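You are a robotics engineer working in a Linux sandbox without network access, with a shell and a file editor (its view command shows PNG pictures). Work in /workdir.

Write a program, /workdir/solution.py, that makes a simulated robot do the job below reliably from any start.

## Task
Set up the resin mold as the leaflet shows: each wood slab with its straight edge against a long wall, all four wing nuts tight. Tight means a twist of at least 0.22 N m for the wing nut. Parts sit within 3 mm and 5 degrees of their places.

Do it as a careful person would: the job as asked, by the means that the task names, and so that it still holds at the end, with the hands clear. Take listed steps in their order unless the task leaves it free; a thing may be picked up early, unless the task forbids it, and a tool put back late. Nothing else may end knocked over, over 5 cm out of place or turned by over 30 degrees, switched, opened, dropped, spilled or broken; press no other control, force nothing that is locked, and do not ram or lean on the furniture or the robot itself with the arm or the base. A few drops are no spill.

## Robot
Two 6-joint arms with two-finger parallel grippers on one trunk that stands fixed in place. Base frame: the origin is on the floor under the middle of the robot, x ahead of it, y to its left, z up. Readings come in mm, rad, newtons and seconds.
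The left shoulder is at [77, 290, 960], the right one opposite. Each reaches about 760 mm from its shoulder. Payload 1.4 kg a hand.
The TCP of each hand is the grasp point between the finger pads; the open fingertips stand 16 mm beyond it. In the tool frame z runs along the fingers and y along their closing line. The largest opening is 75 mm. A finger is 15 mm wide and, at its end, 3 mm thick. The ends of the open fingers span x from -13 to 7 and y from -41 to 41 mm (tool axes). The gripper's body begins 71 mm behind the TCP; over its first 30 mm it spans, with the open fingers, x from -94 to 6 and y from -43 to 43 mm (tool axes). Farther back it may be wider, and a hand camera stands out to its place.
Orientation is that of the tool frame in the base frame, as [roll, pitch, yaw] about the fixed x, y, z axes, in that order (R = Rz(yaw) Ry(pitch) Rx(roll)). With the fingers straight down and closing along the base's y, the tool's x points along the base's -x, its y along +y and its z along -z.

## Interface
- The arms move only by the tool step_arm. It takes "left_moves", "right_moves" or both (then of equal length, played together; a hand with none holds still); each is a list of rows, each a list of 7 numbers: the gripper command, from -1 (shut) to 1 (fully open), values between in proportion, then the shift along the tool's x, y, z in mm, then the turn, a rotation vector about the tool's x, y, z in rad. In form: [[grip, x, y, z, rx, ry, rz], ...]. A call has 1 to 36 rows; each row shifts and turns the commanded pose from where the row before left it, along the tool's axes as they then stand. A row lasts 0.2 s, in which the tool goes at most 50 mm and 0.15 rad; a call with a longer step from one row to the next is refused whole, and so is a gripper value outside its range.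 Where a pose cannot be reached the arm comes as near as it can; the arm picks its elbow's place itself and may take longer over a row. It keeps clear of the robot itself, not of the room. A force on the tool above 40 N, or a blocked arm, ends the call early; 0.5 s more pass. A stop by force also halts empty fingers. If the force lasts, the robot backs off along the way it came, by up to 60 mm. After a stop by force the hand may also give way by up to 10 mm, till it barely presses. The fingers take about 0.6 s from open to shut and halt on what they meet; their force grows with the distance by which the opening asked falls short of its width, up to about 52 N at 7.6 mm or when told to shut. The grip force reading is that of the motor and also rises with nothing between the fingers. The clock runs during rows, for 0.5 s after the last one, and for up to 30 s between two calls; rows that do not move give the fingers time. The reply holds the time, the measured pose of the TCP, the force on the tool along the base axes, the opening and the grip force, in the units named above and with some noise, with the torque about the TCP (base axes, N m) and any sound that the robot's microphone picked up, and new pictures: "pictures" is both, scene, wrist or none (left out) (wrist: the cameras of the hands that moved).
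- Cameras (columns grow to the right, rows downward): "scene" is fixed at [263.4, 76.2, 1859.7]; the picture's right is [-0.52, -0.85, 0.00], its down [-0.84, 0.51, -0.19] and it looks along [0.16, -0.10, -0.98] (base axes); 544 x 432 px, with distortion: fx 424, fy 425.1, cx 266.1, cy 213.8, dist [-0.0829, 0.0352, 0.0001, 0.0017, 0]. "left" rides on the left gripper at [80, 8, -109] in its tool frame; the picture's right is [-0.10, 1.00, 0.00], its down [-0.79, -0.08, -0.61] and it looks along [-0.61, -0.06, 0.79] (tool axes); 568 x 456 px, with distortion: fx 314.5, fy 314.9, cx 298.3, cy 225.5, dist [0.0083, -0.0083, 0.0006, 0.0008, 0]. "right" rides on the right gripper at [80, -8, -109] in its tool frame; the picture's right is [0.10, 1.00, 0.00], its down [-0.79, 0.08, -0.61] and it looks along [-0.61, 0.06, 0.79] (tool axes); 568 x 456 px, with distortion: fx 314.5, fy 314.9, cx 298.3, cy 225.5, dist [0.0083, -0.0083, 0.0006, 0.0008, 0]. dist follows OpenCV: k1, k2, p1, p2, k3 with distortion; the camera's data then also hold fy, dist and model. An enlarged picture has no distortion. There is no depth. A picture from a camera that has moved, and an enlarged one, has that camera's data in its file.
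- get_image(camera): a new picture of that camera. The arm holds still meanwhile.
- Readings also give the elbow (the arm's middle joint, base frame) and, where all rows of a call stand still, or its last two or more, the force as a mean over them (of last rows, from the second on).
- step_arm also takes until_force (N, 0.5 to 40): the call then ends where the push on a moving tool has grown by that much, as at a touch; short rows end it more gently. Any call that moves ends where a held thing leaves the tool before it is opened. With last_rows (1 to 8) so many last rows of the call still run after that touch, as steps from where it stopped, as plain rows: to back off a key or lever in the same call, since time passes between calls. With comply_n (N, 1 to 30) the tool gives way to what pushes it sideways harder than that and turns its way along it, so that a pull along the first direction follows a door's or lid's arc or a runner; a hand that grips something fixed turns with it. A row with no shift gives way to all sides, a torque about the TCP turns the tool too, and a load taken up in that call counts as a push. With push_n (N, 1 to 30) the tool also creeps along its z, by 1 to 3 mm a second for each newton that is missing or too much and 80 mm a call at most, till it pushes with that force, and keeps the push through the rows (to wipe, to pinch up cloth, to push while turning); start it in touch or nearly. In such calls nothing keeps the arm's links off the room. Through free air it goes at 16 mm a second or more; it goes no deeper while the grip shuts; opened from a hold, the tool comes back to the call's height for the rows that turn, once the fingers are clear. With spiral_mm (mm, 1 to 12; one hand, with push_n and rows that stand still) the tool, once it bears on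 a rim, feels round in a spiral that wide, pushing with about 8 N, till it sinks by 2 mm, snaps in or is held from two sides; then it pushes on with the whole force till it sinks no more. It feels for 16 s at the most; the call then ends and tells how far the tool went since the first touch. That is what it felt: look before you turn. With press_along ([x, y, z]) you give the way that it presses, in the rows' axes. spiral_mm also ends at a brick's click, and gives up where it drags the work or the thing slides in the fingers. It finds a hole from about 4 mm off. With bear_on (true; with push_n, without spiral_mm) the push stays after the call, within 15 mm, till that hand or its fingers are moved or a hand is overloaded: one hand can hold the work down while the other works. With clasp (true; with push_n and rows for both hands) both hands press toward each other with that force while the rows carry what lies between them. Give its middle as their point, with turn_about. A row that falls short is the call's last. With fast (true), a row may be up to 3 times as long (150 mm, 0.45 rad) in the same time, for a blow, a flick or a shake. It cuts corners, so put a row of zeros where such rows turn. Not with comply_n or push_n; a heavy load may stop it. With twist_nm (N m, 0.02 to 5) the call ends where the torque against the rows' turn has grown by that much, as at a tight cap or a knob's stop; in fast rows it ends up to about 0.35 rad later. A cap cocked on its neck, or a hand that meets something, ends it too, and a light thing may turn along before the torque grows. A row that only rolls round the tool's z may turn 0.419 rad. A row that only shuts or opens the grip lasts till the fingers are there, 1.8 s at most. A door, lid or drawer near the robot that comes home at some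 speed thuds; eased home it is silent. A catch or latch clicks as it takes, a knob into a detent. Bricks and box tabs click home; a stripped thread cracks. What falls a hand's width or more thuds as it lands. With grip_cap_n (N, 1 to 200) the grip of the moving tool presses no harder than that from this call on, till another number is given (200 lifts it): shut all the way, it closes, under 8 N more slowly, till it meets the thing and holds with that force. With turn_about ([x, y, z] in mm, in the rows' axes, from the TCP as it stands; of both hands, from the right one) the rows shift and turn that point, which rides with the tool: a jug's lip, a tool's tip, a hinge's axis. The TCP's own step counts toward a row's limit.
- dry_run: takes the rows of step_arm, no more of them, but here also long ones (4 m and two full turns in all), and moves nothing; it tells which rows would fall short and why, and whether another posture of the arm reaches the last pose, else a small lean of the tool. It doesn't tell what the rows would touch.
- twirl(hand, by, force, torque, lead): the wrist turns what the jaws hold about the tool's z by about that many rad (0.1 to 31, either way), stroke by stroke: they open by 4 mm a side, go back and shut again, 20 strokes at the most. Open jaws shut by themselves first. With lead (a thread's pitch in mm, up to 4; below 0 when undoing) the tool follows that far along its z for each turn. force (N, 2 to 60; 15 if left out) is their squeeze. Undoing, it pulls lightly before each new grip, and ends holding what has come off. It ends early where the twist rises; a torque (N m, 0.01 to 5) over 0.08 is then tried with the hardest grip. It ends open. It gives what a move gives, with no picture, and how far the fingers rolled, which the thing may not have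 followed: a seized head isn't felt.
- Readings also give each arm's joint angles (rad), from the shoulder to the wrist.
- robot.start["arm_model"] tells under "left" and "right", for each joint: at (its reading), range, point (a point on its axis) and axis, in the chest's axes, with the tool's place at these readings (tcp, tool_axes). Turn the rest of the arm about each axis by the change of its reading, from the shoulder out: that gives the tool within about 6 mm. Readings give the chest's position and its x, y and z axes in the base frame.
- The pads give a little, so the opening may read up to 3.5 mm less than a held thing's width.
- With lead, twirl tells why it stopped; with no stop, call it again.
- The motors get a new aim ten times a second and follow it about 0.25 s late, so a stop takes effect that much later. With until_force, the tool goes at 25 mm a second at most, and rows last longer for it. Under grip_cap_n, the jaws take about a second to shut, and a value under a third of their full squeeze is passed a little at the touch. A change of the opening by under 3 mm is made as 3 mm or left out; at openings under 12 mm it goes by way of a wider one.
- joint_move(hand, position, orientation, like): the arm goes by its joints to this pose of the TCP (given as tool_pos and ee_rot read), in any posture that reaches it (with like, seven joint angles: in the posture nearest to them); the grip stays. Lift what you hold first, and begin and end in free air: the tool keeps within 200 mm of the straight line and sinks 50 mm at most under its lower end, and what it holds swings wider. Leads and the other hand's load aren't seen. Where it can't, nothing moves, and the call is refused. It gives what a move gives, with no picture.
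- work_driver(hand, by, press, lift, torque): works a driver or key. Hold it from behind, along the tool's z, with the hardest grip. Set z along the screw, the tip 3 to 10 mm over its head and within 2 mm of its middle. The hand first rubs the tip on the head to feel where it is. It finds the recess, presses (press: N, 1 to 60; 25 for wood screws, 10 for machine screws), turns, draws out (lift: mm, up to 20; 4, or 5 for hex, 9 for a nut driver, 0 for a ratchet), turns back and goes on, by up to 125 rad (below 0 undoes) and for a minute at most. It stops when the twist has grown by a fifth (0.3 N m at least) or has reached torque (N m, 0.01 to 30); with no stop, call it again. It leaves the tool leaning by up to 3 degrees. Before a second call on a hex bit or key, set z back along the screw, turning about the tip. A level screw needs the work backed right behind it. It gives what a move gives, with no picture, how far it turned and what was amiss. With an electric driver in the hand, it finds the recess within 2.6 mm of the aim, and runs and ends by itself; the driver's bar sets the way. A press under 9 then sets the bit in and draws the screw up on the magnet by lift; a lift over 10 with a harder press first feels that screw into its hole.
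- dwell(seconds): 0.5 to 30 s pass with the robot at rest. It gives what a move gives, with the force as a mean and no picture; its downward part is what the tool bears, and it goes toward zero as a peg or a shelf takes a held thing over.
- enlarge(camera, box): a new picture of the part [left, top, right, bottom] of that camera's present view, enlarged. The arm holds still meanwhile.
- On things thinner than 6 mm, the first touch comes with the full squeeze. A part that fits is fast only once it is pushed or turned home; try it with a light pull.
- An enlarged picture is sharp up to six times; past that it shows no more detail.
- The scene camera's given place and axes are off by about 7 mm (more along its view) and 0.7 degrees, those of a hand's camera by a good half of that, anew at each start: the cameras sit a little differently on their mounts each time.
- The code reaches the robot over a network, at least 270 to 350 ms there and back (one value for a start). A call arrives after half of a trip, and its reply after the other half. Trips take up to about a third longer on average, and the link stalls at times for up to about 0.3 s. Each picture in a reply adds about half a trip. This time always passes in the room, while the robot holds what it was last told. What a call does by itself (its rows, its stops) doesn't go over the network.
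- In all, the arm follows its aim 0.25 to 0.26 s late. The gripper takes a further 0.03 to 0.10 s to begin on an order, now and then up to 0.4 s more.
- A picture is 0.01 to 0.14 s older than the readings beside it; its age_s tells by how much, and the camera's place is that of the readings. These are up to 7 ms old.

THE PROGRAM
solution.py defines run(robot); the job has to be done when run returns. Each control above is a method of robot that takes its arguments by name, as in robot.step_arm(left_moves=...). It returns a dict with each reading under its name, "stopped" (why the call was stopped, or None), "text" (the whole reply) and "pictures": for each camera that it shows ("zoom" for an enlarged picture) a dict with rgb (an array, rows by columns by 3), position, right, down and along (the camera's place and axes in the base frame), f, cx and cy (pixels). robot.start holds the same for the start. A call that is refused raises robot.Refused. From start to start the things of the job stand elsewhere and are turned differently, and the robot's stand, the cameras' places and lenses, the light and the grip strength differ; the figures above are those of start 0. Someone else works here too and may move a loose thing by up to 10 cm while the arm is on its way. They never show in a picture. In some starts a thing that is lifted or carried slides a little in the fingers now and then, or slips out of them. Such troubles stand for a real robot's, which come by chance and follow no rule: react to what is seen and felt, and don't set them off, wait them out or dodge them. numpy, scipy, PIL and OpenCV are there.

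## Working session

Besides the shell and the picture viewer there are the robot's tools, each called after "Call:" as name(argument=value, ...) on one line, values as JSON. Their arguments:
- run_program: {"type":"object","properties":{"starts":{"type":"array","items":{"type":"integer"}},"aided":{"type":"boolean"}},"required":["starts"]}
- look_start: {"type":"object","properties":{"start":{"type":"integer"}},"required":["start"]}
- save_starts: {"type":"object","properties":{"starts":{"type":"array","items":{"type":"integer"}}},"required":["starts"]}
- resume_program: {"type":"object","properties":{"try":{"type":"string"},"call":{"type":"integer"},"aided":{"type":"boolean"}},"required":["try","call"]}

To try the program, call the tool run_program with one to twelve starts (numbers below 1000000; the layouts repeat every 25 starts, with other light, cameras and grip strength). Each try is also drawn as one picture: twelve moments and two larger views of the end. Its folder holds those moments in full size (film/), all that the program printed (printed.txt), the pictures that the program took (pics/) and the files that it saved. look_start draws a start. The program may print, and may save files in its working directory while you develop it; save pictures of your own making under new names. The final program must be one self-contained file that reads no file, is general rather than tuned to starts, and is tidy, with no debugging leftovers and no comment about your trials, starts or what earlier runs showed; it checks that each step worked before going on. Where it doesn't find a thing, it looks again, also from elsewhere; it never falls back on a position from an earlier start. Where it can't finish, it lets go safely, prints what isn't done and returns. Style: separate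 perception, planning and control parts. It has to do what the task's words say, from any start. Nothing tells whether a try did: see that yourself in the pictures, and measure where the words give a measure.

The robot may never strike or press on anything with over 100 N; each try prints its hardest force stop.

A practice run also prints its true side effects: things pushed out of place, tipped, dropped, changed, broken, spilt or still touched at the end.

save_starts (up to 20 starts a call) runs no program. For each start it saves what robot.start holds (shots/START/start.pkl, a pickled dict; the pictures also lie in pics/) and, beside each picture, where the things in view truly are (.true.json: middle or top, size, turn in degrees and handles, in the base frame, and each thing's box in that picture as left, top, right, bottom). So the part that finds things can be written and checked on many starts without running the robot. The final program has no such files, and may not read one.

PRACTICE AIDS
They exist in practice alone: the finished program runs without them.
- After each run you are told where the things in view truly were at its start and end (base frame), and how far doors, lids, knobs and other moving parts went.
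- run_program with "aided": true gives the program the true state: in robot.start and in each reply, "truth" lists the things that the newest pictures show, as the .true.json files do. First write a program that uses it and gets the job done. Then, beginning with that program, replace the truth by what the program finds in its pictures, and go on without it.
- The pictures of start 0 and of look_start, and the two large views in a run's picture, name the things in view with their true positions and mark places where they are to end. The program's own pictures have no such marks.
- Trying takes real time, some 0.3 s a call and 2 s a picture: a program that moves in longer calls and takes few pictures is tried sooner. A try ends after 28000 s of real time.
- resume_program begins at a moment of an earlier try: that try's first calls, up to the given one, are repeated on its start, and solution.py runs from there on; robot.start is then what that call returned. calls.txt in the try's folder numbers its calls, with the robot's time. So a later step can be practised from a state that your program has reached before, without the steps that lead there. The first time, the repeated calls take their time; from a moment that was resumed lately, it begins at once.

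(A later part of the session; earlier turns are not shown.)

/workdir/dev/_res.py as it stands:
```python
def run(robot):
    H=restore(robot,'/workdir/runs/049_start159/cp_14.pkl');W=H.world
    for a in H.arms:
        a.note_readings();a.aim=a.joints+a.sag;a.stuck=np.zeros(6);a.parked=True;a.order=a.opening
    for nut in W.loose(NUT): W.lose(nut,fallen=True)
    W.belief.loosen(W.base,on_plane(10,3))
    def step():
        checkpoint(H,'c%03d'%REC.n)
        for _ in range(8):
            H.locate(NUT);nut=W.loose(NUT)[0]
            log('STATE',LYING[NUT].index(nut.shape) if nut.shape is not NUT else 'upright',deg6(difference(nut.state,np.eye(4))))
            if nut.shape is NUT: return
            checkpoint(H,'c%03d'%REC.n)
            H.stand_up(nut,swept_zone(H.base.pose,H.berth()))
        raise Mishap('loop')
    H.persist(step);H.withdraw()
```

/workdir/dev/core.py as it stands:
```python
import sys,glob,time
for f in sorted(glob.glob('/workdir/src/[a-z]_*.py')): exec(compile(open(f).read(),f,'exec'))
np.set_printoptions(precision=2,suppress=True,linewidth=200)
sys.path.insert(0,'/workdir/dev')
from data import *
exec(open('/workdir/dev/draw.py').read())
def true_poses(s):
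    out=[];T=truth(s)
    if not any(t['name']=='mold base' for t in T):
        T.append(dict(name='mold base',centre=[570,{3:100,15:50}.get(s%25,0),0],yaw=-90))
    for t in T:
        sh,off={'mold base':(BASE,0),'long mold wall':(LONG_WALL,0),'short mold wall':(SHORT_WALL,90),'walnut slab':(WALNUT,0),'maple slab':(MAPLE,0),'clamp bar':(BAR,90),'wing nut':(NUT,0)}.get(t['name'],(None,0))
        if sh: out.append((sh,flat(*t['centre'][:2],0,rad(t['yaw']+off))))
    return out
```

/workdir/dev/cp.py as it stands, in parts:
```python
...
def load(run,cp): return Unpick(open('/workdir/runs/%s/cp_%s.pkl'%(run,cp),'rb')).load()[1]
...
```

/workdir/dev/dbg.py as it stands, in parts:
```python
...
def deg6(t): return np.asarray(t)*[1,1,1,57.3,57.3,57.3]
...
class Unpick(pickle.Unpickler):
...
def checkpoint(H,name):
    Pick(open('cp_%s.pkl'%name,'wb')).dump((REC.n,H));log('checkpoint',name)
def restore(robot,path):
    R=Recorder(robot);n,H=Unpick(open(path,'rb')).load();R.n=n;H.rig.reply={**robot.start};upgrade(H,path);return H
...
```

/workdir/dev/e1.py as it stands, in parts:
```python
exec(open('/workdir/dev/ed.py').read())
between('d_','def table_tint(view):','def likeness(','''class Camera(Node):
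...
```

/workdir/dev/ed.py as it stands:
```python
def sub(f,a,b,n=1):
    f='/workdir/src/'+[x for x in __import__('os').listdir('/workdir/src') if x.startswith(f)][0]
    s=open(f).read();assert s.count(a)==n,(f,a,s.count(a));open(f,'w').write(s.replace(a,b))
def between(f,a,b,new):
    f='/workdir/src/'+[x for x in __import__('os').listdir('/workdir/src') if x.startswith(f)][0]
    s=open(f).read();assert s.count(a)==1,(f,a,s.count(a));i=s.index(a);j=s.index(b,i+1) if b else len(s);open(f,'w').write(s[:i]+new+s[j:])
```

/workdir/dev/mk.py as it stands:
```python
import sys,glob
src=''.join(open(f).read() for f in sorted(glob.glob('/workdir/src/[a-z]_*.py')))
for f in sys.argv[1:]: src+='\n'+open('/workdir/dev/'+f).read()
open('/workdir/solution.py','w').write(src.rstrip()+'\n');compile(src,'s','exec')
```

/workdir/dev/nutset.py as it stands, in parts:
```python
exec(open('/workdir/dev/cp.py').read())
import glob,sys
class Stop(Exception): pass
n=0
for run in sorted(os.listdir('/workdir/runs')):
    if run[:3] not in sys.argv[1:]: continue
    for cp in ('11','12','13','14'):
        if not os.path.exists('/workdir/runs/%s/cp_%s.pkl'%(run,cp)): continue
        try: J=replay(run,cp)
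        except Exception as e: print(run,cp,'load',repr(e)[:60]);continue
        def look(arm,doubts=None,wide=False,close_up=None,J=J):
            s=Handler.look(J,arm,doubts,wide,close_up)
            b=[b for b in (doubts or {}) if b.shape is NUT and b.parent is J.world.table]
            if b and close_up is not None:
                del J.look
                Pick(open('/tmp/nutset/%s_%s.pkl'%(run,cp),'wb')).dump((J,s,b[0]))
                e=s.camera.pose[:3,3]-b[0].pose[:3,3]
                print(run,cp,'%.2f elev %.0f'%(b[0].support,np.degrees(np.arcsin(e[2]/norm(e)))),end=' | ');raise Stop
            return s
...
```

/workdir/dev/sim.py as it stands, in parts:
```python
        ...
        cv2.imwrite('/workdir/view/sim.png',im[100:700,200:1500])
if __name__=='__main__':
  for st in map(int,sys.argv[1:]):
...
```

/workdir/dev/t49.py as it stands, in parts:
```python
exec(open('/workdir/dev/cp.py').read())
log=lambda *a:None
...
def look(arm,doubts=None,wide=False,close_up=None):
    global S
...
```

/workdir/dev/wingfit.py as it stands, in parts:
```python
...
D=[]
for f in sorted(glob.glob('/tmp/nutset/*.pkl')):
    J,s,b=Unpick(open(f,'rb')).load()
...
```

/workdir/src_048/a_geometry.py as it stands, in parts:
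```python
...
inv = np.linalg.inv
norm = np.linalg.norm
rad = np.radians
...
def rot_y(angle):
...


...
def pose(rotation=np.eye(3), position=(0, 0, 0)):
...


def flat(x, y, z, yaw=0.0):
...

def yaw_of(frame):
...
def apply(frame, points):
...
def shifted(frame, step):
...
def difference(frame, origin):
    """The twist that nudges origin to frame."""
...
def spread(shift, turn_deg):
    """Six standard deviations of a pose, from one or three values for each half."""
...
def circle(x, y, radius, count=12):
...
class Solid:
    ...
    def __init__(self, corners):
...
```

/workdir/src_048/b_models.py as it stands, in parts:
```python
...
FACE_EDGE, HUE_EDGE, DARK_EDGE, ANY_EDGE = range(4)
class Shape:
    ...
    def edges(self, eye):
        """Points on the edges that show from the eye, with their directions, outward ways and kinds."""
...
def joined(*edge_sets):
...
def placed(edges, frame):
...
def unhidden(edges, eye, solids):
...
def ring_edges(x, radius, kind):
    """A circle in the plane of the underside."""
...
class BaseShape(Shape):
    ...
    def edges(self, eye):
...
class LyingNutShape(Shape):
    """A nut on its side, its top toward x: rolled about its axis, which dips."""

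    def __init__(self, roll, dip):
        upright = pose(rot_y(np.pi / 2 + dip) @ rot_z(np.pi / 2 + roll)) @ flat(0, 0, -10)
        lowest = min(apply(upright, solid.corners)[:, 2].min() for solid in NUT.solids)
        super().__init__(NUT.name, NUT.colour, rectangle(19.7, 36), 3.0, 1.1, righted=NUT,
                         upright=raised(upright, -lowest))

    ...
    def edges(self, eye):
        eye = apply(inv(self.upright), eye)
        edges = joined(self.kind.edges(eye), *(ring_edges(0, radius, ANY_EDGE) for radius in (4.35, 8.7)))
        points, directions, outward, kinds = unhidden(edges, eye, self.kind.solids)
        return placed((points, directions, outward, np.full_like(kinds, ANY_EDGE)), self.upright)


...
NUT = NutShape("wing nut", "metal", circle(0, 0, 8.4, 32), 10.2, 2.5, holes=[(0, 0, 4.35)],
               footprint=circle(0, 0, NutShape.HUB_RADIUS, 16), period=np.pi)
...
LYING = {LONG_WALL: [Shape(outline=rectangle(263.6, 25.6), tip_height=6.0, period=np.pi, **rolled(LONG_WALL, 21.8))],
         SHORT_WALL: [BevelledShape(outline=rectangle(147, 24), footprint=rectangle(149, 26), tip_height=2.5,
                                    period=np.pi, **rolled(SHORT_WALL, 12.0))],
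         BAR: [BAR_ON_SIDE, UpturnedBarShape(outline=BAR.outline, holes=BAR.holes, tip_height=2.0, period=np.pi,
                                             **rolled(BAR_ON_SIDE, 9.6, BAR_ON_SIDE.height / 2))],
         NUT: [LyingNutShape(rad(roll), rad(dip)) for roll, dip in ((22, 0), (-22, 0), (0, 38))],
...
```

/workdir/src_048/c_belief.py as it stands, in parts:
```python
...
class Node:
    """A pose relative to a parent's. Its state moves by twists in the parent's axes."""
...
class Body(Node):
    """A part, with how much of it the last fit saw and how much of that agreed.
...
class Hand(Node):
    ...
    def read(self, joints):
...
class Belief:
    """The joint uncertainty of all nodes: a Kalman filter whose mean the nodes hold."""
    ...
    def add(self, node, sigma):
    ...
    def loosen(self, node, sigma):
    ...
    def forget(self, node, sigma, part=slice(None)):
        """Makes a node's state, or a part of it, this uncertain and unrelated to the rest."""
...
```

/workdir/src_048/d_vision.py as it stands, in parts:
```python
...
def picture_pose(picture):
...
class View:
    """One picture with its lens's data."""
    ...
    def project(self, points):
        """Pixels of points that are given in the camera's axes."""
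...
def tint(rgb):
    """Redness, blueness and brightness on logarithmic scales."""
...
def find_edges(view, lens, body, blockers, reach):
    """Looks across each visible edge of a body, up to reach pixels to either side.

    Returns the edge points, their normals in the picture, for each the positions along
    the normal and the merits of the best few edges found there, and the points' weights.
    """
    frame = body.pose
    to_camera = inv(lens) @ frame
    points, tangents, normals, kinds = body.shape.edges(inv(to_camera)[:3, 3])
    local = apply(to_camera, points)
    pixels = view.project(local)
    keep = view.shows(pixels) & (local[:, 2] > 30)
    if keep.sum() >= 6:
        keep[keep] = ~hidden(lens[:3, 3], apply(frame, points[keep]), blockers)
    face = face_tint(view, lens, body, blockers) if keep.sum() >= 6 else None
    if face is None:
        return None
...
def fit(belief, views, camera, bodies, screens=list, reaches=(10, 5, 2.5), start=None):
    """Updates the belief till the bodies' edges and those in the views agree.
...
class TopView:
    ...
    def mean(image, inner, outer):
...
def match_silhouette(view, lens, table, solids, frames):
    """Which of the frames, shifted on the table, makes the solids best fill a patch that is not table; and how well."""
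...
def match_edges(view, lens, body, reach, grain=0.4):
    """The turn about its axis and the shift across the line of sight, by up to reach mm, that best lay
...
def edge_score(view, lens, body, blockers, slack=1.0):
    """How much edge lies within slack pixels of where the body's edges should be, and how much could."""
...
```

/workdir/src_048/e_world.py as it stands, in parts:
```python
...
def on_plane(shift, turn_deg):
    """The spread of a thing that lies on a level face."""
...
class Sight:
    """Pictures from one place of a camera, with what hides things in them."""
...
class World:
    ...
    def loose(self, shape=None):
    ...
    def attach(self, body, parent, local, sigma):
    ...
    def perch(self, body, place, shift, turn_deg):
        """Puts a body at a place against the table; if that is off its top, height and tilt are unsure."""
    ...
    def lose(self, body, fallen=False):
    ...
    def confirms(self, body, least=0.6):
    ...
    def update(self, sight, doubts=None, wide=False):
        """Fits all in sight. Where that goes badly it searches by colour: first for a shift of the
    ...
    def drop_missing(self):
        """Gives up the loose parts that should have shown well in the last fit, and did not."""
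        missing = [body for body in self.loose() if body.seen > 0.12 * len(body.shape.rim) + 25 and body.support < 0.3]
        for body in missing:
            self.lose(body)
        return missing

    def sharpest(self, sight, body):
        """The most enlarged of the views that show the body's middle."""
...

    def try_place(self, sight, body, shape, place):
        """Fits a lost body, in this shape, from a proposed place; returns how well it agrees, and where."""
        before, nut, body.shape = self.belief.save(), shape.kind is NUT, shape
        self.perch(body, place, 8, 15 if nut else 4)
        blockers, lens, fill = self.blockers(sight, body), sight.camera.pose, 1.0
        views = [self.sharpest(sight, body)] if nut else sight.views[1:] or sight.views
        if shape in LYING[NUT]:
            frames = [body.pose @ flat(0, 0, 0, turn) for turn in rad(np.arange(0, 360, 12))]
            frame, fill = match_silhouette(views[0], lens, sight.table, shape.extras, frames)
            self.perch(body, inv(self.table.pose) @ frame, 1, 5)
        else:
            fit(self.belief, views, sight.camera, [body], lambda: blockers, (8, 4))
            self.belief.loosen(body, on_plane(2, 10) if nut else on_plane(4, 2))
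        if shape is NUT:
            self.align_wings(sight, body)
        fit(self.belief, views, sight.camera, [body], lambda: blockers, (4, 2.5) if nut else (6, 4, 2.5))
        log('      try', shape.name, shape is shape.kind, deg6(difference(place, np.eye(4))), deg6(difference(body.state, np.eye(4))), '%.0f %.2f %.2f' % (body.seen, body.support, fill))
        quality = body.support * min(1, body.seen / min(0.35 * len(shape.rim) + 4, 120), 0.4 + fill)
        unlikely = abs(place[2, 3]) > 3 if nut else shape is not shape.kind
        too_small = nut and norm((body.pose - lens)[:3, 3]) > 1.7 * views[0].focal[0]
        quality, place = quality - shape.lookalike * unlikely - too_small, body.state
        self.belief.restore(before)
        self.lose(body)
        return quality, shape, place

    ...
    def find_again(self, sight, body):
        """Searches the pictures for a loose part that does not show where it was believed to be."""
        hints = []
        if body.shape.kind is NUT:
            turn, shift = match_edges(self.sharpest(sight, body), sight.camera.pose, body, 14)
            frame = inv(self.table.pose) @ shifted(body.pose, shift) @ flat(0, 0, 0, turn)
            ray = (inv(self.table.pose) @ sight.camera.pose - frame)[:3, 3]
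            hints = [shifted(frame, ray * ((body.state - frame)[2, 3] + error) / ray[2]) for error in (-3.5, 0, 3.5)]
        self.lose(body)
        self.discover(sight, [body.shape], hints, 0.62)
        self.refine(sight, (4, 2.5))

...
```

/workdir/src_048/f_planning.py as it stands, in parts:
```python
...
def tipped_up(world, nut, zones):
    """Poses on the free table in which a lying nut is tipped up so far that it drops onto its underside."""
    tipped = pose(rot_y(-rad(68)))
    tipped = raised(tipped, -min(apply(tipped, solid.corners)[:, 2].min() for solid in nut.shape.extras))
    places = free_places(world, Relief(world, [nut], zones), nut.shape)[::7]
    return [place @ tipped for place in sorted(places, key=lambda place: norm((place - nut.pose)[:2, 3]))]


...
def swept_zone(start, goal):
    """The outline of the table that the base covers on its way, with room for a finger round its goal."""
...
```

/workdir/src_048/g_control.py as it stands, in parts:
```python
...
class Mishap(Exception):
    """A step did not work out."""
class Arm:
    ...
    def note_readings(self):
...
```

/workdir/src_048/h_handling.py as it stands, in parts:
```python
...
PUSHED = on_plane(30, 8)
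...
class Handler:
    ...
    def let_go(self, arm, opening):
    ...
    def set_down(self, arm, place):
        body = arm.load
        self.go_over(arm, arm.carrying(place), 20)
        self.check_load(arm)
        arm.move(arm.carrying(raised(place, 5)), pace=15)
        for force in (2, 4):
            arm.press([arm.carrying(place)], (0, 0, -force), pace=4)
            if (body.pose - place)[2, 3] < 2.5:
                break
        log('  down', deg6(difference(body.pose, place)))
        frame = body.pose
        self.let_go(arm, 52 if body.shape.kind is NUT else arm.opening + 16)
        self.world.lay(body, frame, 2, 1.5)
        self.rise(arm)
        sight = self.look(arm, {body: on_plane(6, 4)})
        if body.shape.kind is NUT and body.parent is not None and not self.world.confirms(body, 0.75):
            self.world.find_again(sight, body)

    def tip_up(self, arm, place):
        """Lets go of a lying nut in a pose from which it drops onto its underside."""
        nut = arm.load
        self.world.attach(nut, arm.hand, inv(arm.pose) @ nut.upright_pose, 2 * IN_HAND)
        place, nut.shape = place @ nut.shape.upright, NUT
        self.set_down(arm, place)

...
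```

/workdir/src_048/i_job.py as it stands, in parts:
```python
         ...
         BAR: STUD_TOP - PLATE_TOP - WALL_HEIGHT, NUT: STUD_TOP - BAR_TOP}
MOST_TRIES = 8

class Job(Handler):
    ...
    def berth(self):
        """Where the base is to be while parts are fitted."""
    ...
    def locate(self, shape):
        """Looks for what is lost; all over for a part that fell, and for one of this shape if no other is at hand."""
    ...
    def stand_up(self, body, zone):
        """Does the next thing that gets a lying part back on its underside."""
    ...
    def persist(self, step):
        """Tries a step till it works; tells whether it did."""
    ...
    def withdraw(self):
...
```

View /workdir/view/n1.png

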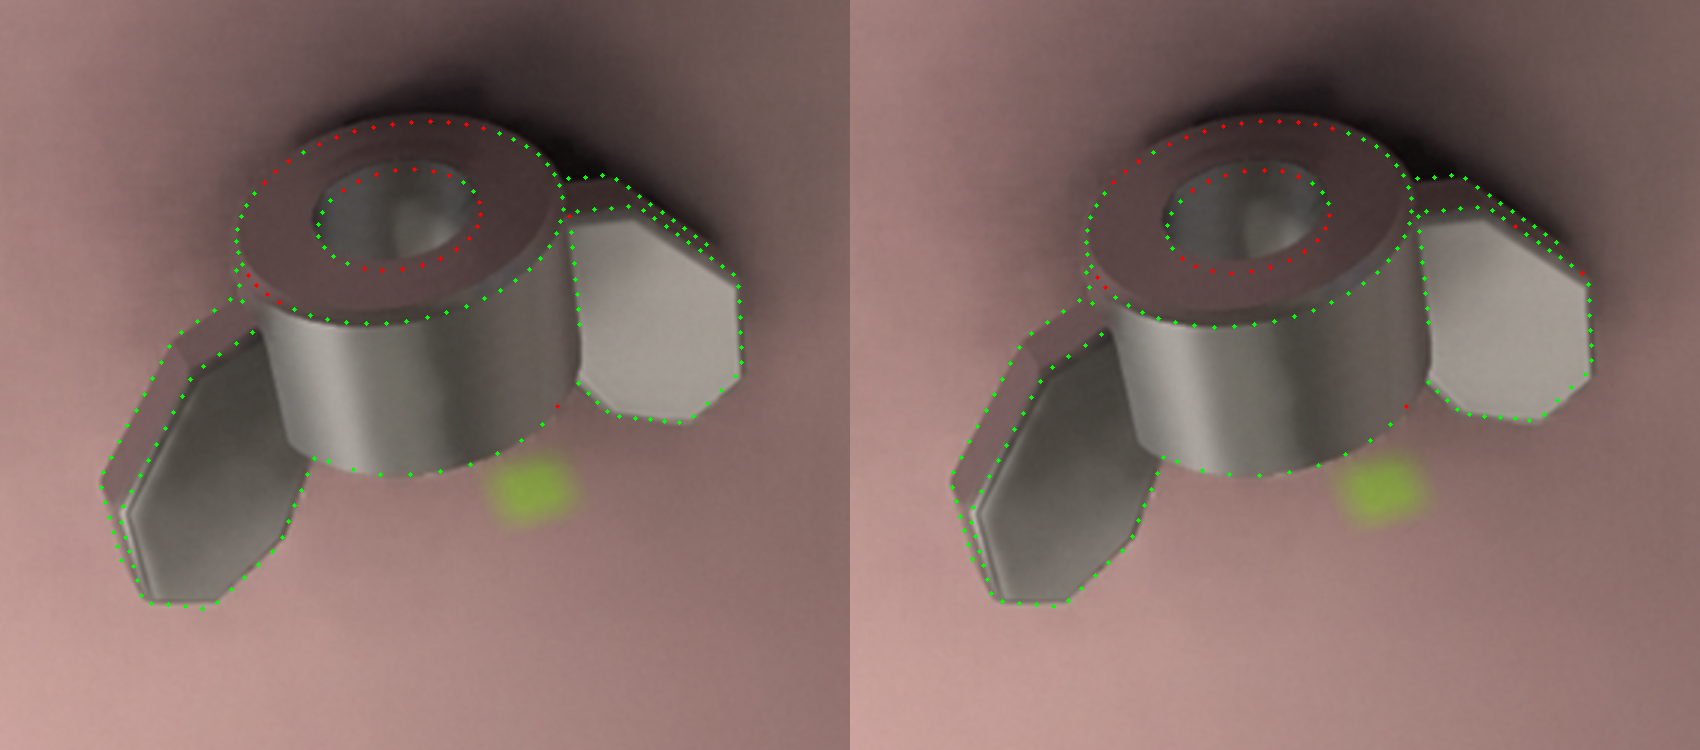

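```bash
cd /workdir && cat > dev/t50.py <<'EOF'
exec(open('/workdir/dev/cp.py').read())
import json,glob
log=lambda *a:None
D='/workdir/runs/048_start159/pics/'
names=['483','504','512','546','582','612','645','674','711','729']
names+=[os.path.basename(f)[:3] for f in sorted(glob.glob(D+'*_zoom.png')) if 398<int(os.path.basename(f)[:3])<482 and json.load(open(f[:-3]+'json'))['f']>930 and json.load(open(f[:-3]+'json'))['f']<960]
print(names)
files=[D+n+'_zoom' for n in names]
def setup(f):
    p=json.load(open(f+'.json'));p['rgb']=cv2.imread(f+'.png')[:,:,::-1].copy()
    return View(p),picture_pose(p)
out=[];ims=[]
for f in files:
    v,lens=setup(f)
    t=tint(cv2.blur(v.rgb,(5,5)));table=np.median(t.reshape(-1,3),0)
    ray=lens[:3,:3]@np.r_[(v.size/2-v.centre)/v.focal,1];pt=lens[:3,3]+ray*(748-lens[2,3])/ray[2]
    best=None
    for sh in LYING[NUT]:
      for dz in (-8,0,8):
        frames=[flat(*(lens[:3,3]+ray*(748+dz-lens[2,3])/ray[2])[:2],740+dz,tn) for tn in rad(np.arange(0,360,12))]
        fr,fill=match_silhouette(v,lens,table,sh.extras,frames)
        B=Belief();cam=B.add(Node(None,lens),np.zeros(6));b=B.add(Body(sh,None,fr),spread([3,3,5],[6,6,8]))
        fit(B,[v],cam,[b],list,(20,14,9,6,6))
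        sc=edge_score(v,lens,b,[],2.5);sc=sc[0]/max(sc[1],1)
        if best is None or sc>best[0]: best=(sc,sh,b.state,fill)
    sc,sh,st,fill=best;print(f[-8:],LYING[NUT].index(sh),'%.2f %.2f'%(sc,fill),deg6(difference(st,flat(*st[:3,3],yaw_of(st))))[3:],st[2,3])
    out.append((f,LYING[NUT].index(sh),st))
    b=Body(sh,None,st);im=cv2.resize(v.rgb.astype(np.uint8),None,fx=2,fy=2);T=inv(lens)@st
    for p in v.project(apply(T,sh.edges(inv(T)[:3,3])[0])): cv2.circle(im,(int(p[0]*2+.5),int(p[1]*2+.5)),1,(255,255,0),-1)
    ims.append(im[256:656,368:768])
pickle.dump(out,open('/tmp/lying.pkl','wb'))
while len(ims)%4: ims.append(0*ims[0])
cv2.imwrite('/workdir/view/n2.png',np.vstack([np.hstack(ims[i:i+4]) for i in range(0,len(ims),4)])[:,:,::-1])
EOF
python dev/t50.py
```

```text
['483', '504', '512', '546', '582', '612', '645', '674', '711', '729', '419', '434', '446', '455', '466', '479']
483_zoom 2 0.31 0.35 [-3.2  3.1 -0.1] 736.3488467098773
504_zoom 2 0.33 0.40 [-0.  -1.5 -0. ] 739.1418785544382
512_zoom 2 0.31 0.33 [-1.5  1.4  0. ] 743.0210150864415
546_zoom 2 0.32 0.35 [-1.5  1.2  0. ] 743.0718628168217
582_zoom 2 0.22 0.36 [-10.3   4.5   0.2] 734.2726158558306
612_zoom 2 0.31 0.34 [-1.   2.3 -0. ] 738.7741982940414
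645_zoom 2 0.31 0.33 [2.  0.2 0. ] 738.2221443300436
674_zoom 2 0.32 0.31 [ 0.2 -1.4 -0. ] 740.9889975765013
711_zoom 2 0.32 0.32 [-0.2 -1.5 -0. ] 741.3325993029888
729_zoom 0 0.34 0.75 [-2.3 -5.3 -0.1] 734.2283065308858
419_zoom 2 0.14 0.43 [  5.7 -10.1   0.1] 735.5310202022758
434_zoom 2 0.11 0.54 [ 8.3 -3.8  0.1] 726.8640790616311
446_zoom 0 0.11 0.35 [ 0.4 -2.7  0. ] 748.6817772161952
455_zoom 0 0.13 0.23 [ 5.6  4.5 -0.1] 728.8222322470801
466_zoom 0 0.10 0.29 [-0.6 -3.5  0.1] 737.7971476962413
479_zoom 1 0.10 0.25 [-4.1  0.6  0. ] 739.3023364943562
```

View /workdir/view/n2.png

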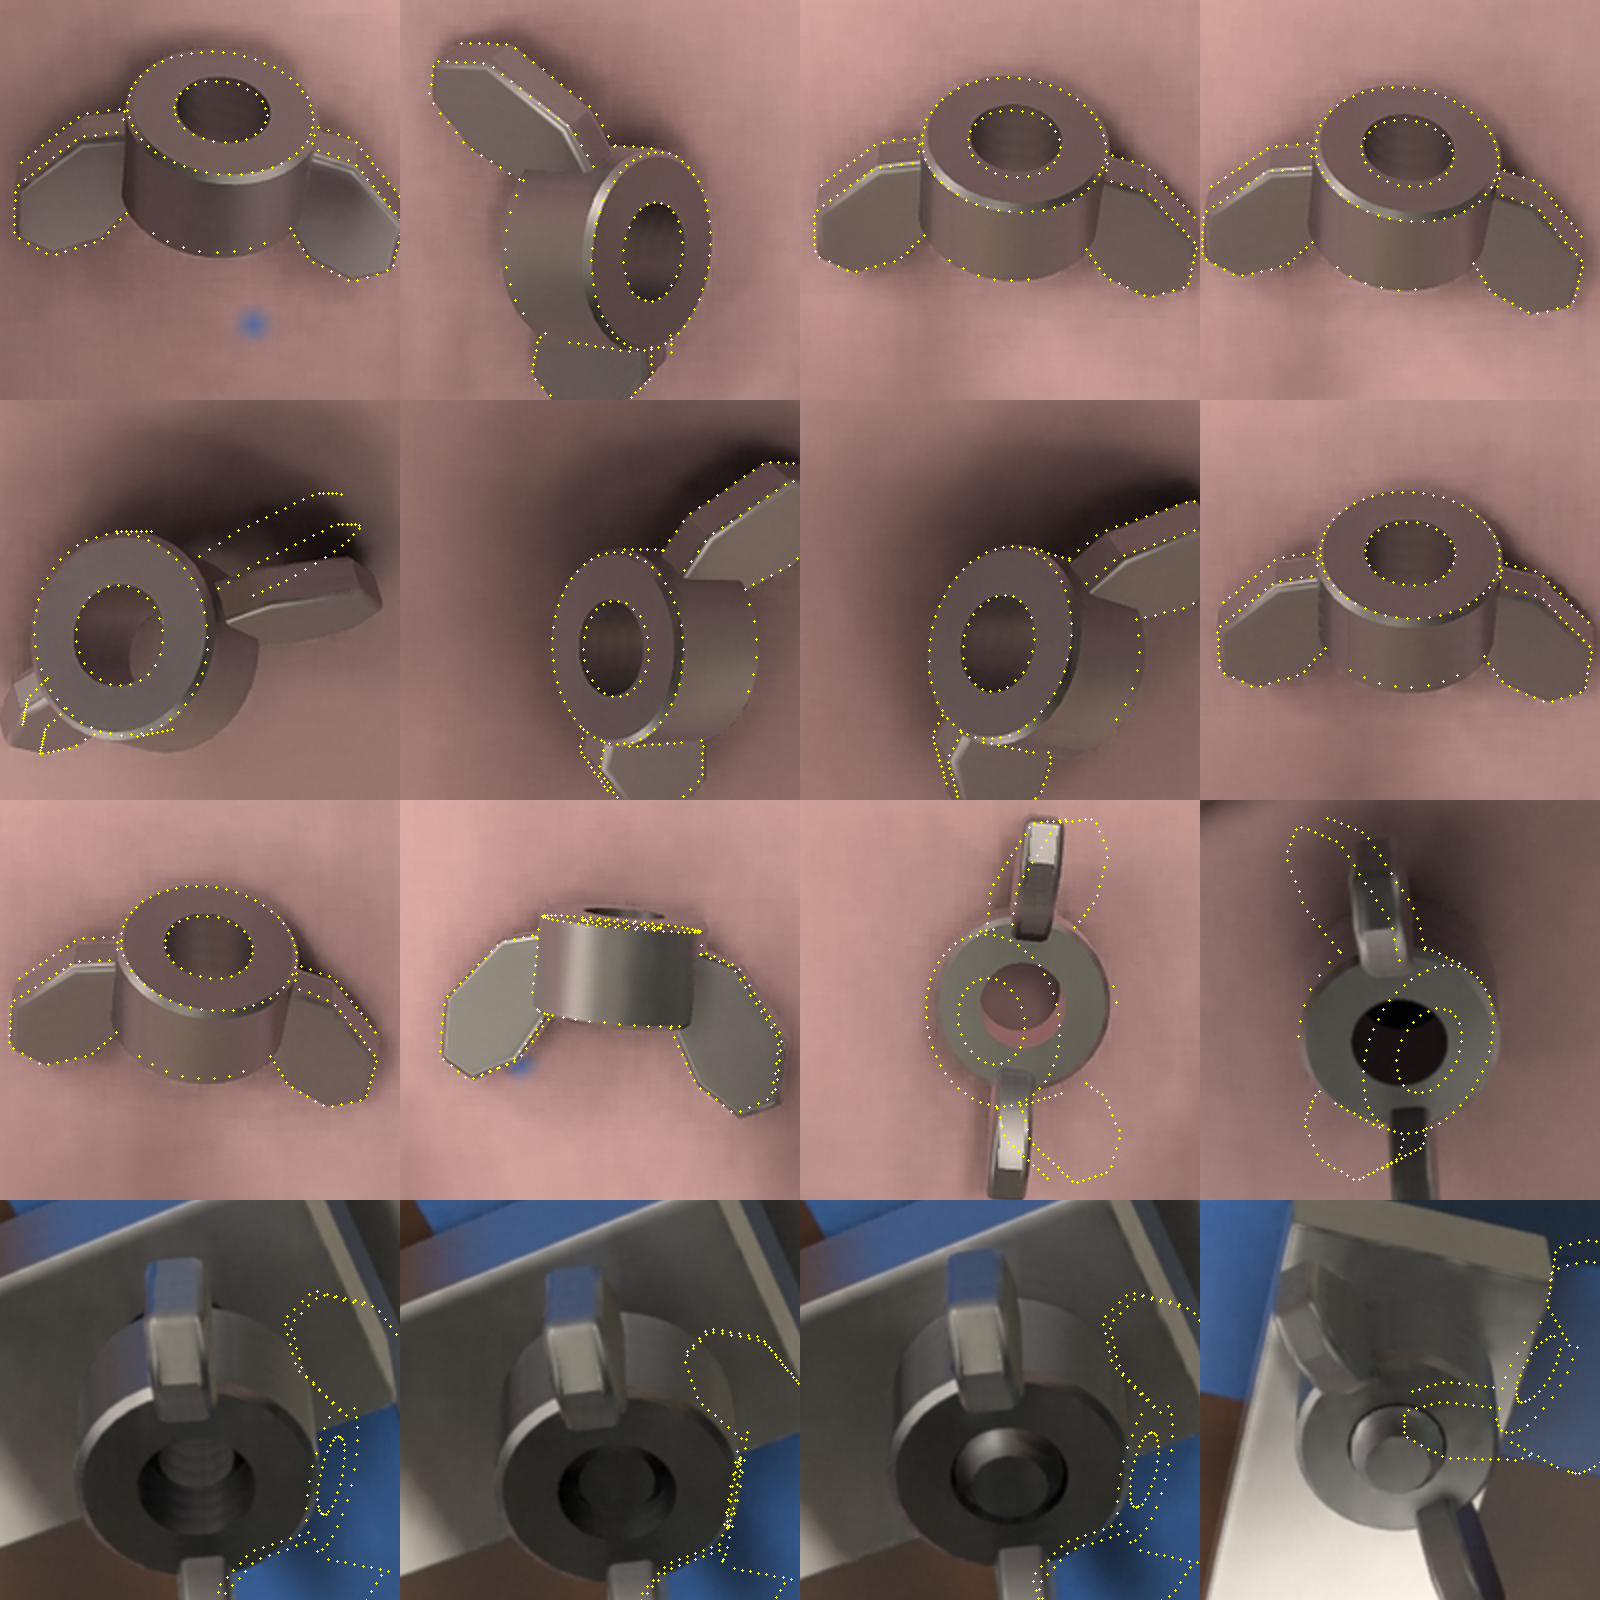

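```bash
cd /workdir && cat > dev/t51.py <<'EOF'
# bench: close-ups of lying nuts, the believed pose a little off
exec(open('/workdir/dev/cp.py').read())
import json,glob,copy
log=lambda *a:None
def pic(f):
    p=json.load(open(f+'.json'));p['rgb']=cv2.imread(f+'.png')[:,:,::-1].copy();return p
rows=pickle.load(open('/tmp/lying.pkl','rb'))[:10]
if not os.path.exists('/tmp/lying2.pkl'):
    out=[]
    for f,k,st in rows:
        v=View(pic(f));lens=picture_pose(pic(f));best=None
        for t in rad(np.arange(-40,41,8)):
          for kk in {k,2}:
            sh=LYING[NUT][kk];B=Belief();cam=B.add(Node(None,lens),np.zeros(6))
            b=B.add(Body(sh,None,flat(*st[:2,3],739,yaw_of(st)+t)),spread([3,3,5],[3,3,8]))
            fit(B,[v],cam,[b],list,(24,14,9,6,4,4));sc=edge_score(v,lens,b,[],2.5);sc=sc[0]/max(sc[1],1)
            if best is None or sc>best[0]: best=(sc,kk,b.state)
        print(f[-8:],best[:2],deg6(difference(best[2],flat(*best[2][:3,3],yaw_of(best[2])))));out.append((f,best[1],best[2]))
    pickle.dump(out,open('/tmp/lying2.pkl','wb'))
rows=pickle.load(open('/tmp/lying2.pkl','rb'))
def scene(f,k,st):
    H=load('049_start159','14');W=H.world;arm=H.arms[1];cam=arm.camera
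    n=int(f[-8:-5]);whole=next(g[:-4] for m in range(n-1,n-4,-1) for g in glob.glob(f[:-8]+'%03d_right.png'%m))
    level=flat(*st[:2,3],W.level,yaw_of(st));cam.parent=None;cam.state=level@inv(st)@picture_pose(pic(f));W.belief.forget(cam,spread(1,0.2))
    nut=W.loose(NUT)[0];nut.fallen=True
    return W,Sight(cam,[View(pic(whole)),View(pic(f))],list),nut,inv(W.table.pose)@level
if __name__=='__main__':
    rng=np.random.default_rng(0);good=n=0;t0=time.time()
    for f,k,st in rows:
        line=''
        for trial in range(4):
            W,S,nut,true=scene(f,k,st);nut.shape=LYING[NUT][k if trial<3 else (k+1)%3]
            amp=(0.5,3,7,3)[trial]
            W.perch(nut,shifted(true,[*rng.uniform(-amp,amp,2),0])@flat(0,0,0,rng.uniform(-1,1)*amp*.05),3,3);S.camera.state=shifted(S.camera.state,[0,0,rng.uniform(-1.5,1.5)])
            W.update(S,{nut:PUSHED});s1=nut.support
            if not W.confirms(nut,0.75): W.find_again(S,nut)
            ok=nut.parent is not None and nut.shape is LYING[NUT][k] and norm(difference(nut.state,true)[:3])<3 and abs(difference(nut.state,true)[5])<.1
            good+=ok;n+=1;line+=' | %.2f %s %.2f'%(s1,'ok  ' if ok else 'LOST' if nut.parent is None else 'BAD ',nut.support)
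        print(f[-8:],k,line,flush=True)
    print(good,'of',n,'time',(time.time()-t0)/n)
EOF
timeout 560 python dev/t51.py
```

```text
483_zoom (np.float64(0.2996385216037496), 2) [0.  0.  0.  0.6 2.1 0. ]
504_zoom (np.float64(0.3287899571057162), 2) [ 0.   0.   0.   0.2 -1.3 -0. ]
512_zoom (np.float64(0.3165049201988175), 2) [ 0.   0.   0.  -0.  -1.5 -0. ]
546_zoom (np.float64(0.32032579623164353), 2) [ 0.   0.   0.  -0.1 -1.7 -0. ]
582_zoom (np.float64(0.33583726416426896), 2) [0.  0.  0.  2.6 0.9 0. ]
612_zoom (np.float64(0.31320146059010073), 2) [0.  0.  0.  3.  2.5 0. ]
645_zoom (np.float64(0.3049738899874011), 2) [0.  0.  0.  2.1 0.4 0. ]
674_zoom (np.float64(0.31569095602392827), 2) [ 0.   0.   0.   0.4 -1.3 -0. ]
711_zoom (np.float64(0.32227104036060017), 2) [ 0.   0.   0.  -0.1 -1.5 -0. ]
729_zoom (np.float64(0.33931928068235345), 0) [ 0.   0.   0.  -0.3 -3.5 -0.1]
483_zoom 2  | 0.92 ok   0.92 | 0.85 ok   0.85 | 0.48 LOST 0.00 | 0.37 LOST 0.00
504_zoom 2  | 0.93 ok   0.93 | 0.48 ok   0.92 | 0.50 ok   0.91 | 0.41 ok   0.92
512_zoom 2  | 0.95 ok   0.95 | 0.96 ok   0.96 | 0.95 ok   0.95 | 0.47 LOST 0.00
546_zoom 2  | 0.94 ok   0.94 | 0.95 ok   0.95 | 0.45 LOST 0.00 | 0.56 LOST 0.00
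582_zoom 2  | 0.98 ok   0.98 | 0.58 LOST 0.00 | 0.48 LOST 0.00 | 0.33 LOST 0.00
612_zoom 2  | 0.94 ok   0.94 | 0.94 ok   0.94 | 0.35 LOST 0.00 | 0.38 LOST 0.00
645_zoom 2  | 0.95 ok   0.95 | 0.95 ok   0.95 | 0.44 BAD  0.66 | 0.34 LOST 0.00
674_zoom 2  | 0.95 ok   0.95 | 0.44 ok   0.95 | 0.69 ok   0.95 | 0.60 LOST 0.00
711_zoom 2  | 0.94 ok   0.94 | 0.94 ok   0.94 | 0.40 ok   0.94 | 0.57 ok   0.94
729_zoom 0  | 0.93 ok   0.93 | 0.94 ok   0.94 | 0.58 ok   0.94 | 0.67 ok   0.93
27 of 40 time 7.011702758073807
```

```bash
cd /workdir && cat > dev/t52.py <<'EOF'
__name__='x';exec(open('/workdir/dev/t51.py').read())
def mk(z,r1,r2):
    def edges(self, eye):
        eye = apply(inv(self.upright), eye)
        edges = joined(self.kind.edges(eye), *(placed(ring_edges(0, radius, ANY_EDGE),flat(0,0,z)) for radius in (r1, r2)))
        points, directions, outward, kinds = unhidden(edges, eye, self.kind.solids)
        return placed((points, directions, outward, np.full_like(kinds, ANY_EDGE)), self.upright)
    return edges
V=[(View(pic(f)),picture_pose(pic(f)),k,st) for f,k,st in rows]
for z,r1,r2 in [(0,4.35,8.7),(-.3,4.35,8.7),(-.6,4.35,8.7),(-.3,4.35,8.4),(-.6,4.35,8.4),(-.3,4.5,8.7),(-.3,4.5,8.4),(-.6,4.5,8.4),(-.9,4.5,8.4),(-.3,4.5,9)]:
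    LyingNutShape.edges=mk(z,r1,r2);S=[]
    for v,lens,k,st in V:
        B=Belief();cam=B.add(Node(None,lens),np.zeros(6));b=B.add(Body(LYING[NUT][k],None,st),spread([1,1,3],[1,1,3]))
        fit(B,[v],cam,[b],list,(6,4,2.5));S.append(b.support)
    print(z,r1,r2,np.array(S),'%.3f'%np.mean(S))
EOF
python dev/t52.py; cat dev/ed.py
```

```text
0 4.35 8.7 [0.8 0.9 0.8 0.8 0.8 0.8 0.8 0.8 0.8 0.9] 0.824
-0.3 4.35 8.7 [0.9 0.9 0.9 0.9 0.9 0.9 0.9 0.9 0.9 0.9] 0.881
-0.6 4.35 8.7 [0.9 0.8 0.9 0.9 0.9 0.9 0.9 0.9 0.9 0.9] 0.883
-0.3 4.35 8.4 [0.8 0.9 0.9 0.9 0.9 0.8 0.9 0.9 0.9 0.8] 0.866
-0.6 4.35 8.4 [0.9 0.9 0.9 1.  0.9 1.  0.9 1.  0.9 0.9] 0.925
-0.3 4.5 8.7 [0.9 0.9 0.9 0.9 0.9 0.9 0.9 0.9 0.9 0.8] 0.878
-0.3 4.5 8.4 [0.8 0.9 0.9 0.9 0.9 0.8 0.9 0.9 0.9 0.8] 0.867
-0.6 4.5 8.4 [0.9 0.9 0.9 1.  0.9 0.9 0.9 0.9 0.9 0.9] 0.924
-0.9 4.5 8.4 [1.  0.9 0.9 0.9 0.9 0.9 1.  1.  0.9 0.8] 0.918
-0.3 4.5 9 [0.9 0.8 0.8 0.8 0.9 0.8 0.8 0.8 0.8 0.8] 0.822
def sub(f,a,b,n=1):
    f='/workdir/src/'+[x for x in __import__('os').listdir('/workdir/src') if x.startswith(f)][0]
    s=open(f).read();assert s.count(a)==n,(f,a,s.count(a));open(f,'w').write(s.replace(a,b))
def between(f,a,b,new):
    f='/workdir/src/'+[x for x in __import__('os').listdir('/workdir/src') if x.startswith(f)][0]
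    s=open(f).read();assert s.count(a)==1,(f,a,s.count(a));i=s.index(a);j=s.index(b,i+1) if b else len(s);open(f,'w').write(s[:i]+new+s[j:])
```

```bash
cd /workdir && cat > /tmp/e.py <<'EOF'
exec(open('/workdir/dev/ed.py').read())
sub('b_','''        edges = joined(self.kind.edges(eye), *(ring_edges(0, radius, ANY_EDGE) for radius in (4.35, 8.7)))
''','''        underside = placed(joined(*(ring_edges(0, radius, ANY_EDGE) for radius in (4.35, 8.4))), flat(0, 0, -0.6))
        edges = joined(self.kind.edges(eye), underside)
''')
sub('b_','''    def __init__(self, roll, dip):
        upright =''','''    def __init__(self, roll, dip):
        self.dip = dip
        upright =''')
sub('e_','''    def try_place(self, sight, body, shape, place):''','''    def match_nut(self, sight, nut, heights=(0,)):
        """Places against the table, so many mm over a nut's, in which its edges lie best on those of a close-up."""
        turn, shift = match_edges(self.sharpest(sight, nut), sight.camera.pose, nut, 14)
        frame = inv(self.table.pose) @ shifted(nut.pose, shift) @ flat(0, 0, 0, turn)
        ray = (inv(self.table.pose) @ sight.camera.pose - frame)[:3, 3]
        return [shifted(frame, ray * ((nut.state - frame)[2, 3] + height) / ray[2]) for height in heights]

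    def try_place(self, sight, body, shape, place):''')
sub('e_','''        if shape in LYING[NUT]:
''','''        grain = norm((body.pose - lens)[:3, 3]) / views[0].focal[0]
        if shape in LYING[NUT] and grain < 0.35:
            self.attach(body, self.table, self.match_nut(sight, body)[0], spread([2, 2, 3], [2, 2, 4]))
            fit(self.belief, views, sight.camera, [body], lambda: blockers, (12, 7))
        elif shape in LYING[NUT]:
''')
sub('e_','''        too_small = nut and norm((body.pose - lens)[:3, 3]) > 1.7 * views[0].focal[0]
        quality, place = quality - shape.lookalike * unlikely - too_small, body.state
''','''        quality, place = quality - shape.lookalike * unlikely - (nut and grain > 1.7), body.state
''')
between('e_','''        hints = []
        if body.shape.kind is NUT:''','''        self.lose(body)
        self.discover''','''        hints = self.match_nut(sight, body, (-3.5, 0, 3.5)) if body.shape.kind is NUT else []
''')
EOF
python /tmp/e.py; timeout 570 python dev/t51.py
```

```text
483_zoom 2  | 0.97 ok   0.97 | 0.97 ok   0.97 | 0.47 ok   0.96 | 0.39 ok   0.95
504_zoom 2  | 0.96 ok   0.96 | 0.45 ok   0.96 | 0.50 ok   0.96 | 0.39 ok   0.96
512_zoom 2  | 0.96 ok   0.96 | 0.96 ok   0.96 | 0.96 ok   0.96 | 0.43 ok   0.98
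546_zoom 2  | 0.97 ok   0.97 | 0.85 ok   0.85 | 0.46 ok   0.99 | 0.63 ok   0.99
582_zoom 2  | 0.95 ok   0.95 | 0.58 ok   0.97 | 0.39 ok   0.97 | 0.30 ok   0.97
612_zoom 2  | 0.94 ok   0.94 | 0.94 ok   0.94 | 0.33 ok   0.97 | 0.39 ok   0.97
645_zoom 2  | 0.95 ok   0.95 | 0.90 ok   0.90 | 0.42 ok   0.97 | 0.33 ok   0.97
674_zoom 2  | 0.97 ok   0.97 | 0.41 ok   0.97 | 0.44 ok   0.97 | 0.66 ok   0.97
711_zoom 2  | 0.97 ok   0.97 | 0.97 ok   0.97 | 0.42 ok   0.98 | 0.55 ok   0.97
729_zoom 0  | 0.94 ok   0.94 | 0.92 ok   0.92 | 0.59 ok   0.93 | 0.67 ok   0.93
40 of 40 time 5.875509512424469
```

```bash
cd /workdir && ls /tmp/nutset | wc -l; mkdir -p /tmp/nutset_old && mv /tmp/nutset/* /tmp/nutset_old/ 2>/dev/null; cp -r src /tmp/src_new; (timeout 500 python - <<'EOF'
import re
s=open('/workdir/dev/nutset.py').read().replace("exec(open('/workdir/dev/cp.py').read())","exec(open('/workdir/dev/cp.py').read());log=lambda *a:None;log_look=lambda *a:None").replace("('11','12','13','14')","('12','14')").replace("sys.argv[1:]","['047']")
exec(s)
EOF
) | fold -w 200; ls /tmp/nutset | wc -l
```

```text
44
13
```

```bash
cd /workdir && ls /tmp/nutset /tmp/nutset_old | tr '\n' ' ' | fold -w 200; echo; cat > dev/t53.py <<'EOF'
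exec(open('/workdir/dev/cp.py').read())
import glob,sys
log=lambda *a:None
rng=np.random.default_rng(1);bad=0;n=0;t0=time.time()
for f in sorted(glob.glob('/tmp/nutset/*.pkl'))+sorted(glob.glob('/tmp/nutset_old/*.pkl'))[::2]:
    try: J,s,b=Unpick(open(f,'rb')).load();W=J.world
    except Exception as e: print(f,repr(e));continue
    for c in [s.camera]:
        if not hasattr(c,'hue'): c.hue=s.table[:2]
    for x in W.bodies: x.fallen=False
    ref=b.pose;sup=b.support;b.fallen=True
    b.state=shifted(b.state,[*rng.uniform(-7,7,2),0])@flat(0,0,0,rng.uniform(-1,1))
    Q=[];tp=W.try_place
    def spy(*a):
        r=tp(*a);Q.append(r);return r
    W.try_place=spy;W.find_again(s,b);n+=1
    print(f[-20:-4],'%.2f'%sup,'LOST' if b.parent is None else 'upright' if b.shape is NUT else 'LYING','up %.2f lying %.2f'%(max(q for q,sh,_ in Q if sh is NUT),max(q for q,sh,_ in Q if sh is not NUT)),'%.1f'%norm((b.pose-ref)[:2,3]),flush=True)
print(n,'time',(time.time()-t0)/n)
EOF
timeout 570 python dev/t53.py
```

```text
/tmp/nutset: 047_start136_12.pkl 047_start136_14.pkl 047_start137_12.pkl 047_start137_14.pkl 047_start138_12.pkl 047_start138_14.pkl 047_start139_12.pkl 047_start139_14.pkl 047_start140_14.pkl 047_sta
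rt141_12.pkl 047_start141_14.pkl 047_start142_12.pkl 047_start142_14.pkl  /tmp/nutset_old: 023_start26_13.pkl 023_start26_14.pkl 023_start33_13.pkl 023_start33_14.pkl 023_start37_12.pkl 023_start37_13
.pkl 023_start39_13.pkl 023_start39_14.pkl 023_start41_14.pkl 023_start44_13.pkl 023_start44_14.pkl 023_start46_13.pkl 023_start46_14.pkl 031_start37_11.pkl 031_start37_12.pkl 031_start37_13.pkl 031_s
tart37_14.pkl 031_start38_11.pkl 031_start38_12.pkl 031_start38_13.pkl 031_start38_14.pkl 031_start41_11.pkl 031_start41_12.pkl 031_start41_13.pkl 031_start50_11.pkl 031_start50_12.pkl 031_start50_13.
pkl 031_start50_14.pkl 031_start52_11.pkl 031_start52_12.pkl 031_start52_13.pkl 031_start52_14.pkl 031_start55_11.pkl 031_start55_12.pkl 031_start55_13.pkl 031_start55_14.pkl 031_start65_11.pkl 031_st
art65_12.pkl 031_start65_13.pkl 031_start65_14.pkl 031_start71_11.pkl 031_start71_12.pkl 031_start71_13.pkl 031_start71_14.pkl 
/047_start136_12 0.95 upright up 0.86 lying 0.52 0.0
/047_start136_14 0.96 upright up 0.93 lying 0.52 0.2
/047_start137_12 0.92 upright up 0.71 lying 0.36 0.1
/047_start137_14 0.94 upright up 0.92 lying 0.41 0.4
/047_start138_12 0.92 upright up 0.86 lying 0.44 0.0
/047_start138_14 0.92 upright up 0.91 lying 0.44 0.3
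/047_start139_12 0.95 upright up 0.85 lying 0.33 0.0
/047_start139_14 0.96 upright up 0.87 lying 0.33 0.3
/047_start140_14 0.87 upright up 0.82 lying 0.46 0.1
/047_start141_12 0.95 upright up 0.86 lying 0.39 0.0
/047_start141_14 0.95 upright up 0.86 lying 0.44 0.0
/047_start142_12 0.94 upright up 0.89 lying 0.54 0.0
/047_start142_14 0.76 upright up 0.91 lying 0.50 0.3
d/023_start26_13 0.29 upright up 0.92 lying 0.37 75.5
d/023_start33_13 0.90 upright up 0.78 lying 0.33 0.1
d/023_start37_12 0.88 upright up 0.84 lying 0.55 0.1
d/023_start39_13 0.94 upright up 0.88 lying 0.39 0.0
d/023_start41_14 0.72 upright up 0.93 lying 0.40 0.1
d/023_start44_14 0.66 upright up 0.91 lying 0.55 4.5
d/023_start46_14 0.18 LOST up 0.30 lying 0.31 452.7
d/031_start37_12 0.83 upright up 0.75 lying 0.40 0.1
d/031_start37_14 0.86 upright up 0.91 lying 0.42 0.5
d/031_start38_12 0.89 upright up 0.78 lying 0.46 0.1
d/031_start38_14 0.94 upright up 0.93 lying 0.42 0.1
d/031_start41_12 0.90 upright up 0.86 lying 0.48 0.1
d/031_start50_11 0.90 upright up 0.83 lying 0.42 0.1
d/031_start50_13 0.90 upright up 0.84 lying 0.41 0.1
d/031_start52_11 0.85 upright up 0.73 lying 0.34 0.1
d/031_start52_13 0.84 upright up 0.77 lying 0.47 0.0
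d/031_start55_11 0.87 upright up 0.75 lying 0.44 0.0
d/031_start55_13 0.89 upright up 0.93 lying 0.42 0.0
d/031_start65_11 0.94 upright up 0.84 lying 0.56 0.0
d/031_start65_13 0.88 upright up 0.82 lying 0.48 0.0
d/031_start71_11 0.89 upright up 0.92 lying 0.44 0.0
d/031_start71_13 0.94 upright up 0.91 lying 0.41 0.1
35 time 13.804216527938843
```

```bash
cd /workdir && cat > /tmp/e.py <<'EOF'
exec(open('/workdir/dev/ed.py').read())
sub('f_','''    """Poses on the free table in which a lying nut is tipped up so far that it drops onto its underside."""
    tipped = pose(rot_y(-rad(68)))
''','''    """Poses on the free table in which a lying nut is tipped up so far that it drops onto its underside.

    One that leans back on its wings is too far from that for the wrist: it is laid on its side first.
    """
    tipped = pose(rot_y(-(nut.shape.dip or rad(68))))
''')
sub('h_','''        frame = body.pose
        self.let_go(arm, 52 if body.shape.kind is NUT else arm.opening + 16)
''','''        frame, nut = body.pose, body.shape.kind is NUT
        self.let_go(arm, 52 if nut else arm.opening + 16)
''')
sub('h_','''        sight = self.look(arm, {body: on_plane(6, 4)})
        if body.shape.kind is NUT and body.parent is not None and not self.world.confirms(body, 0.75):
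''','''        sight = self.look(arm, {body: on_plane(6, 4)}, close_up=frame[:3, 3] if nut and body.fallen else None)
        if nut and body.parent is not None and not self.world.confirms(body, 0.75):
''')
sub('h_','"""Lets go of a lying nut in a pose from which it drops onto its underside."""','"""Lets go of a lying nut in a pose from which it comes to rest more upright."""')
sub('i_','MOST_TRIES = 8','MOST_TRIES = 12')
EOF
python /tmp/e.py; cat > dev/_res.py <<'EOF'
def run(robot):
    H=restore(robot,'/workdir/runs/049_start159/cp_13.pkl');W=H.world
    for a in H.arms:
        a.note_readings();a.aim=a.joints+a.sag;a.stuck=np.zeros(6);a.parked=True;a.order=a.opening
    for nut in W.loose(NUT): W.lose(nut,fallen=True)
    W.belief.loosen(W.base,on_plane(10,3))
    def step():
        for _ in range(12):
            H.locate(NUT)
            for nut in W.loose(NUT): log('STATE',LYING[NUT].index(nut.shape) if nut.shape is not NUT else 'upright',deg6(difference(nut.state,np.eye(4))))
            lying=[n for n in W.loose(NUT) if n.shape is not NUT]
            if not lying: return
            checkpoint(H,'c%03d'%REC.n)
            H.stand_up(lying[0],swept_zone(H.base.pose,H.berth()))
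        raise Mishap('loop')
    H.persist(step);H.withdraw();checkpoint(H,'end')
EOF
python dev/mk.py dbg.py _res.py
```

```text
(no output)
```

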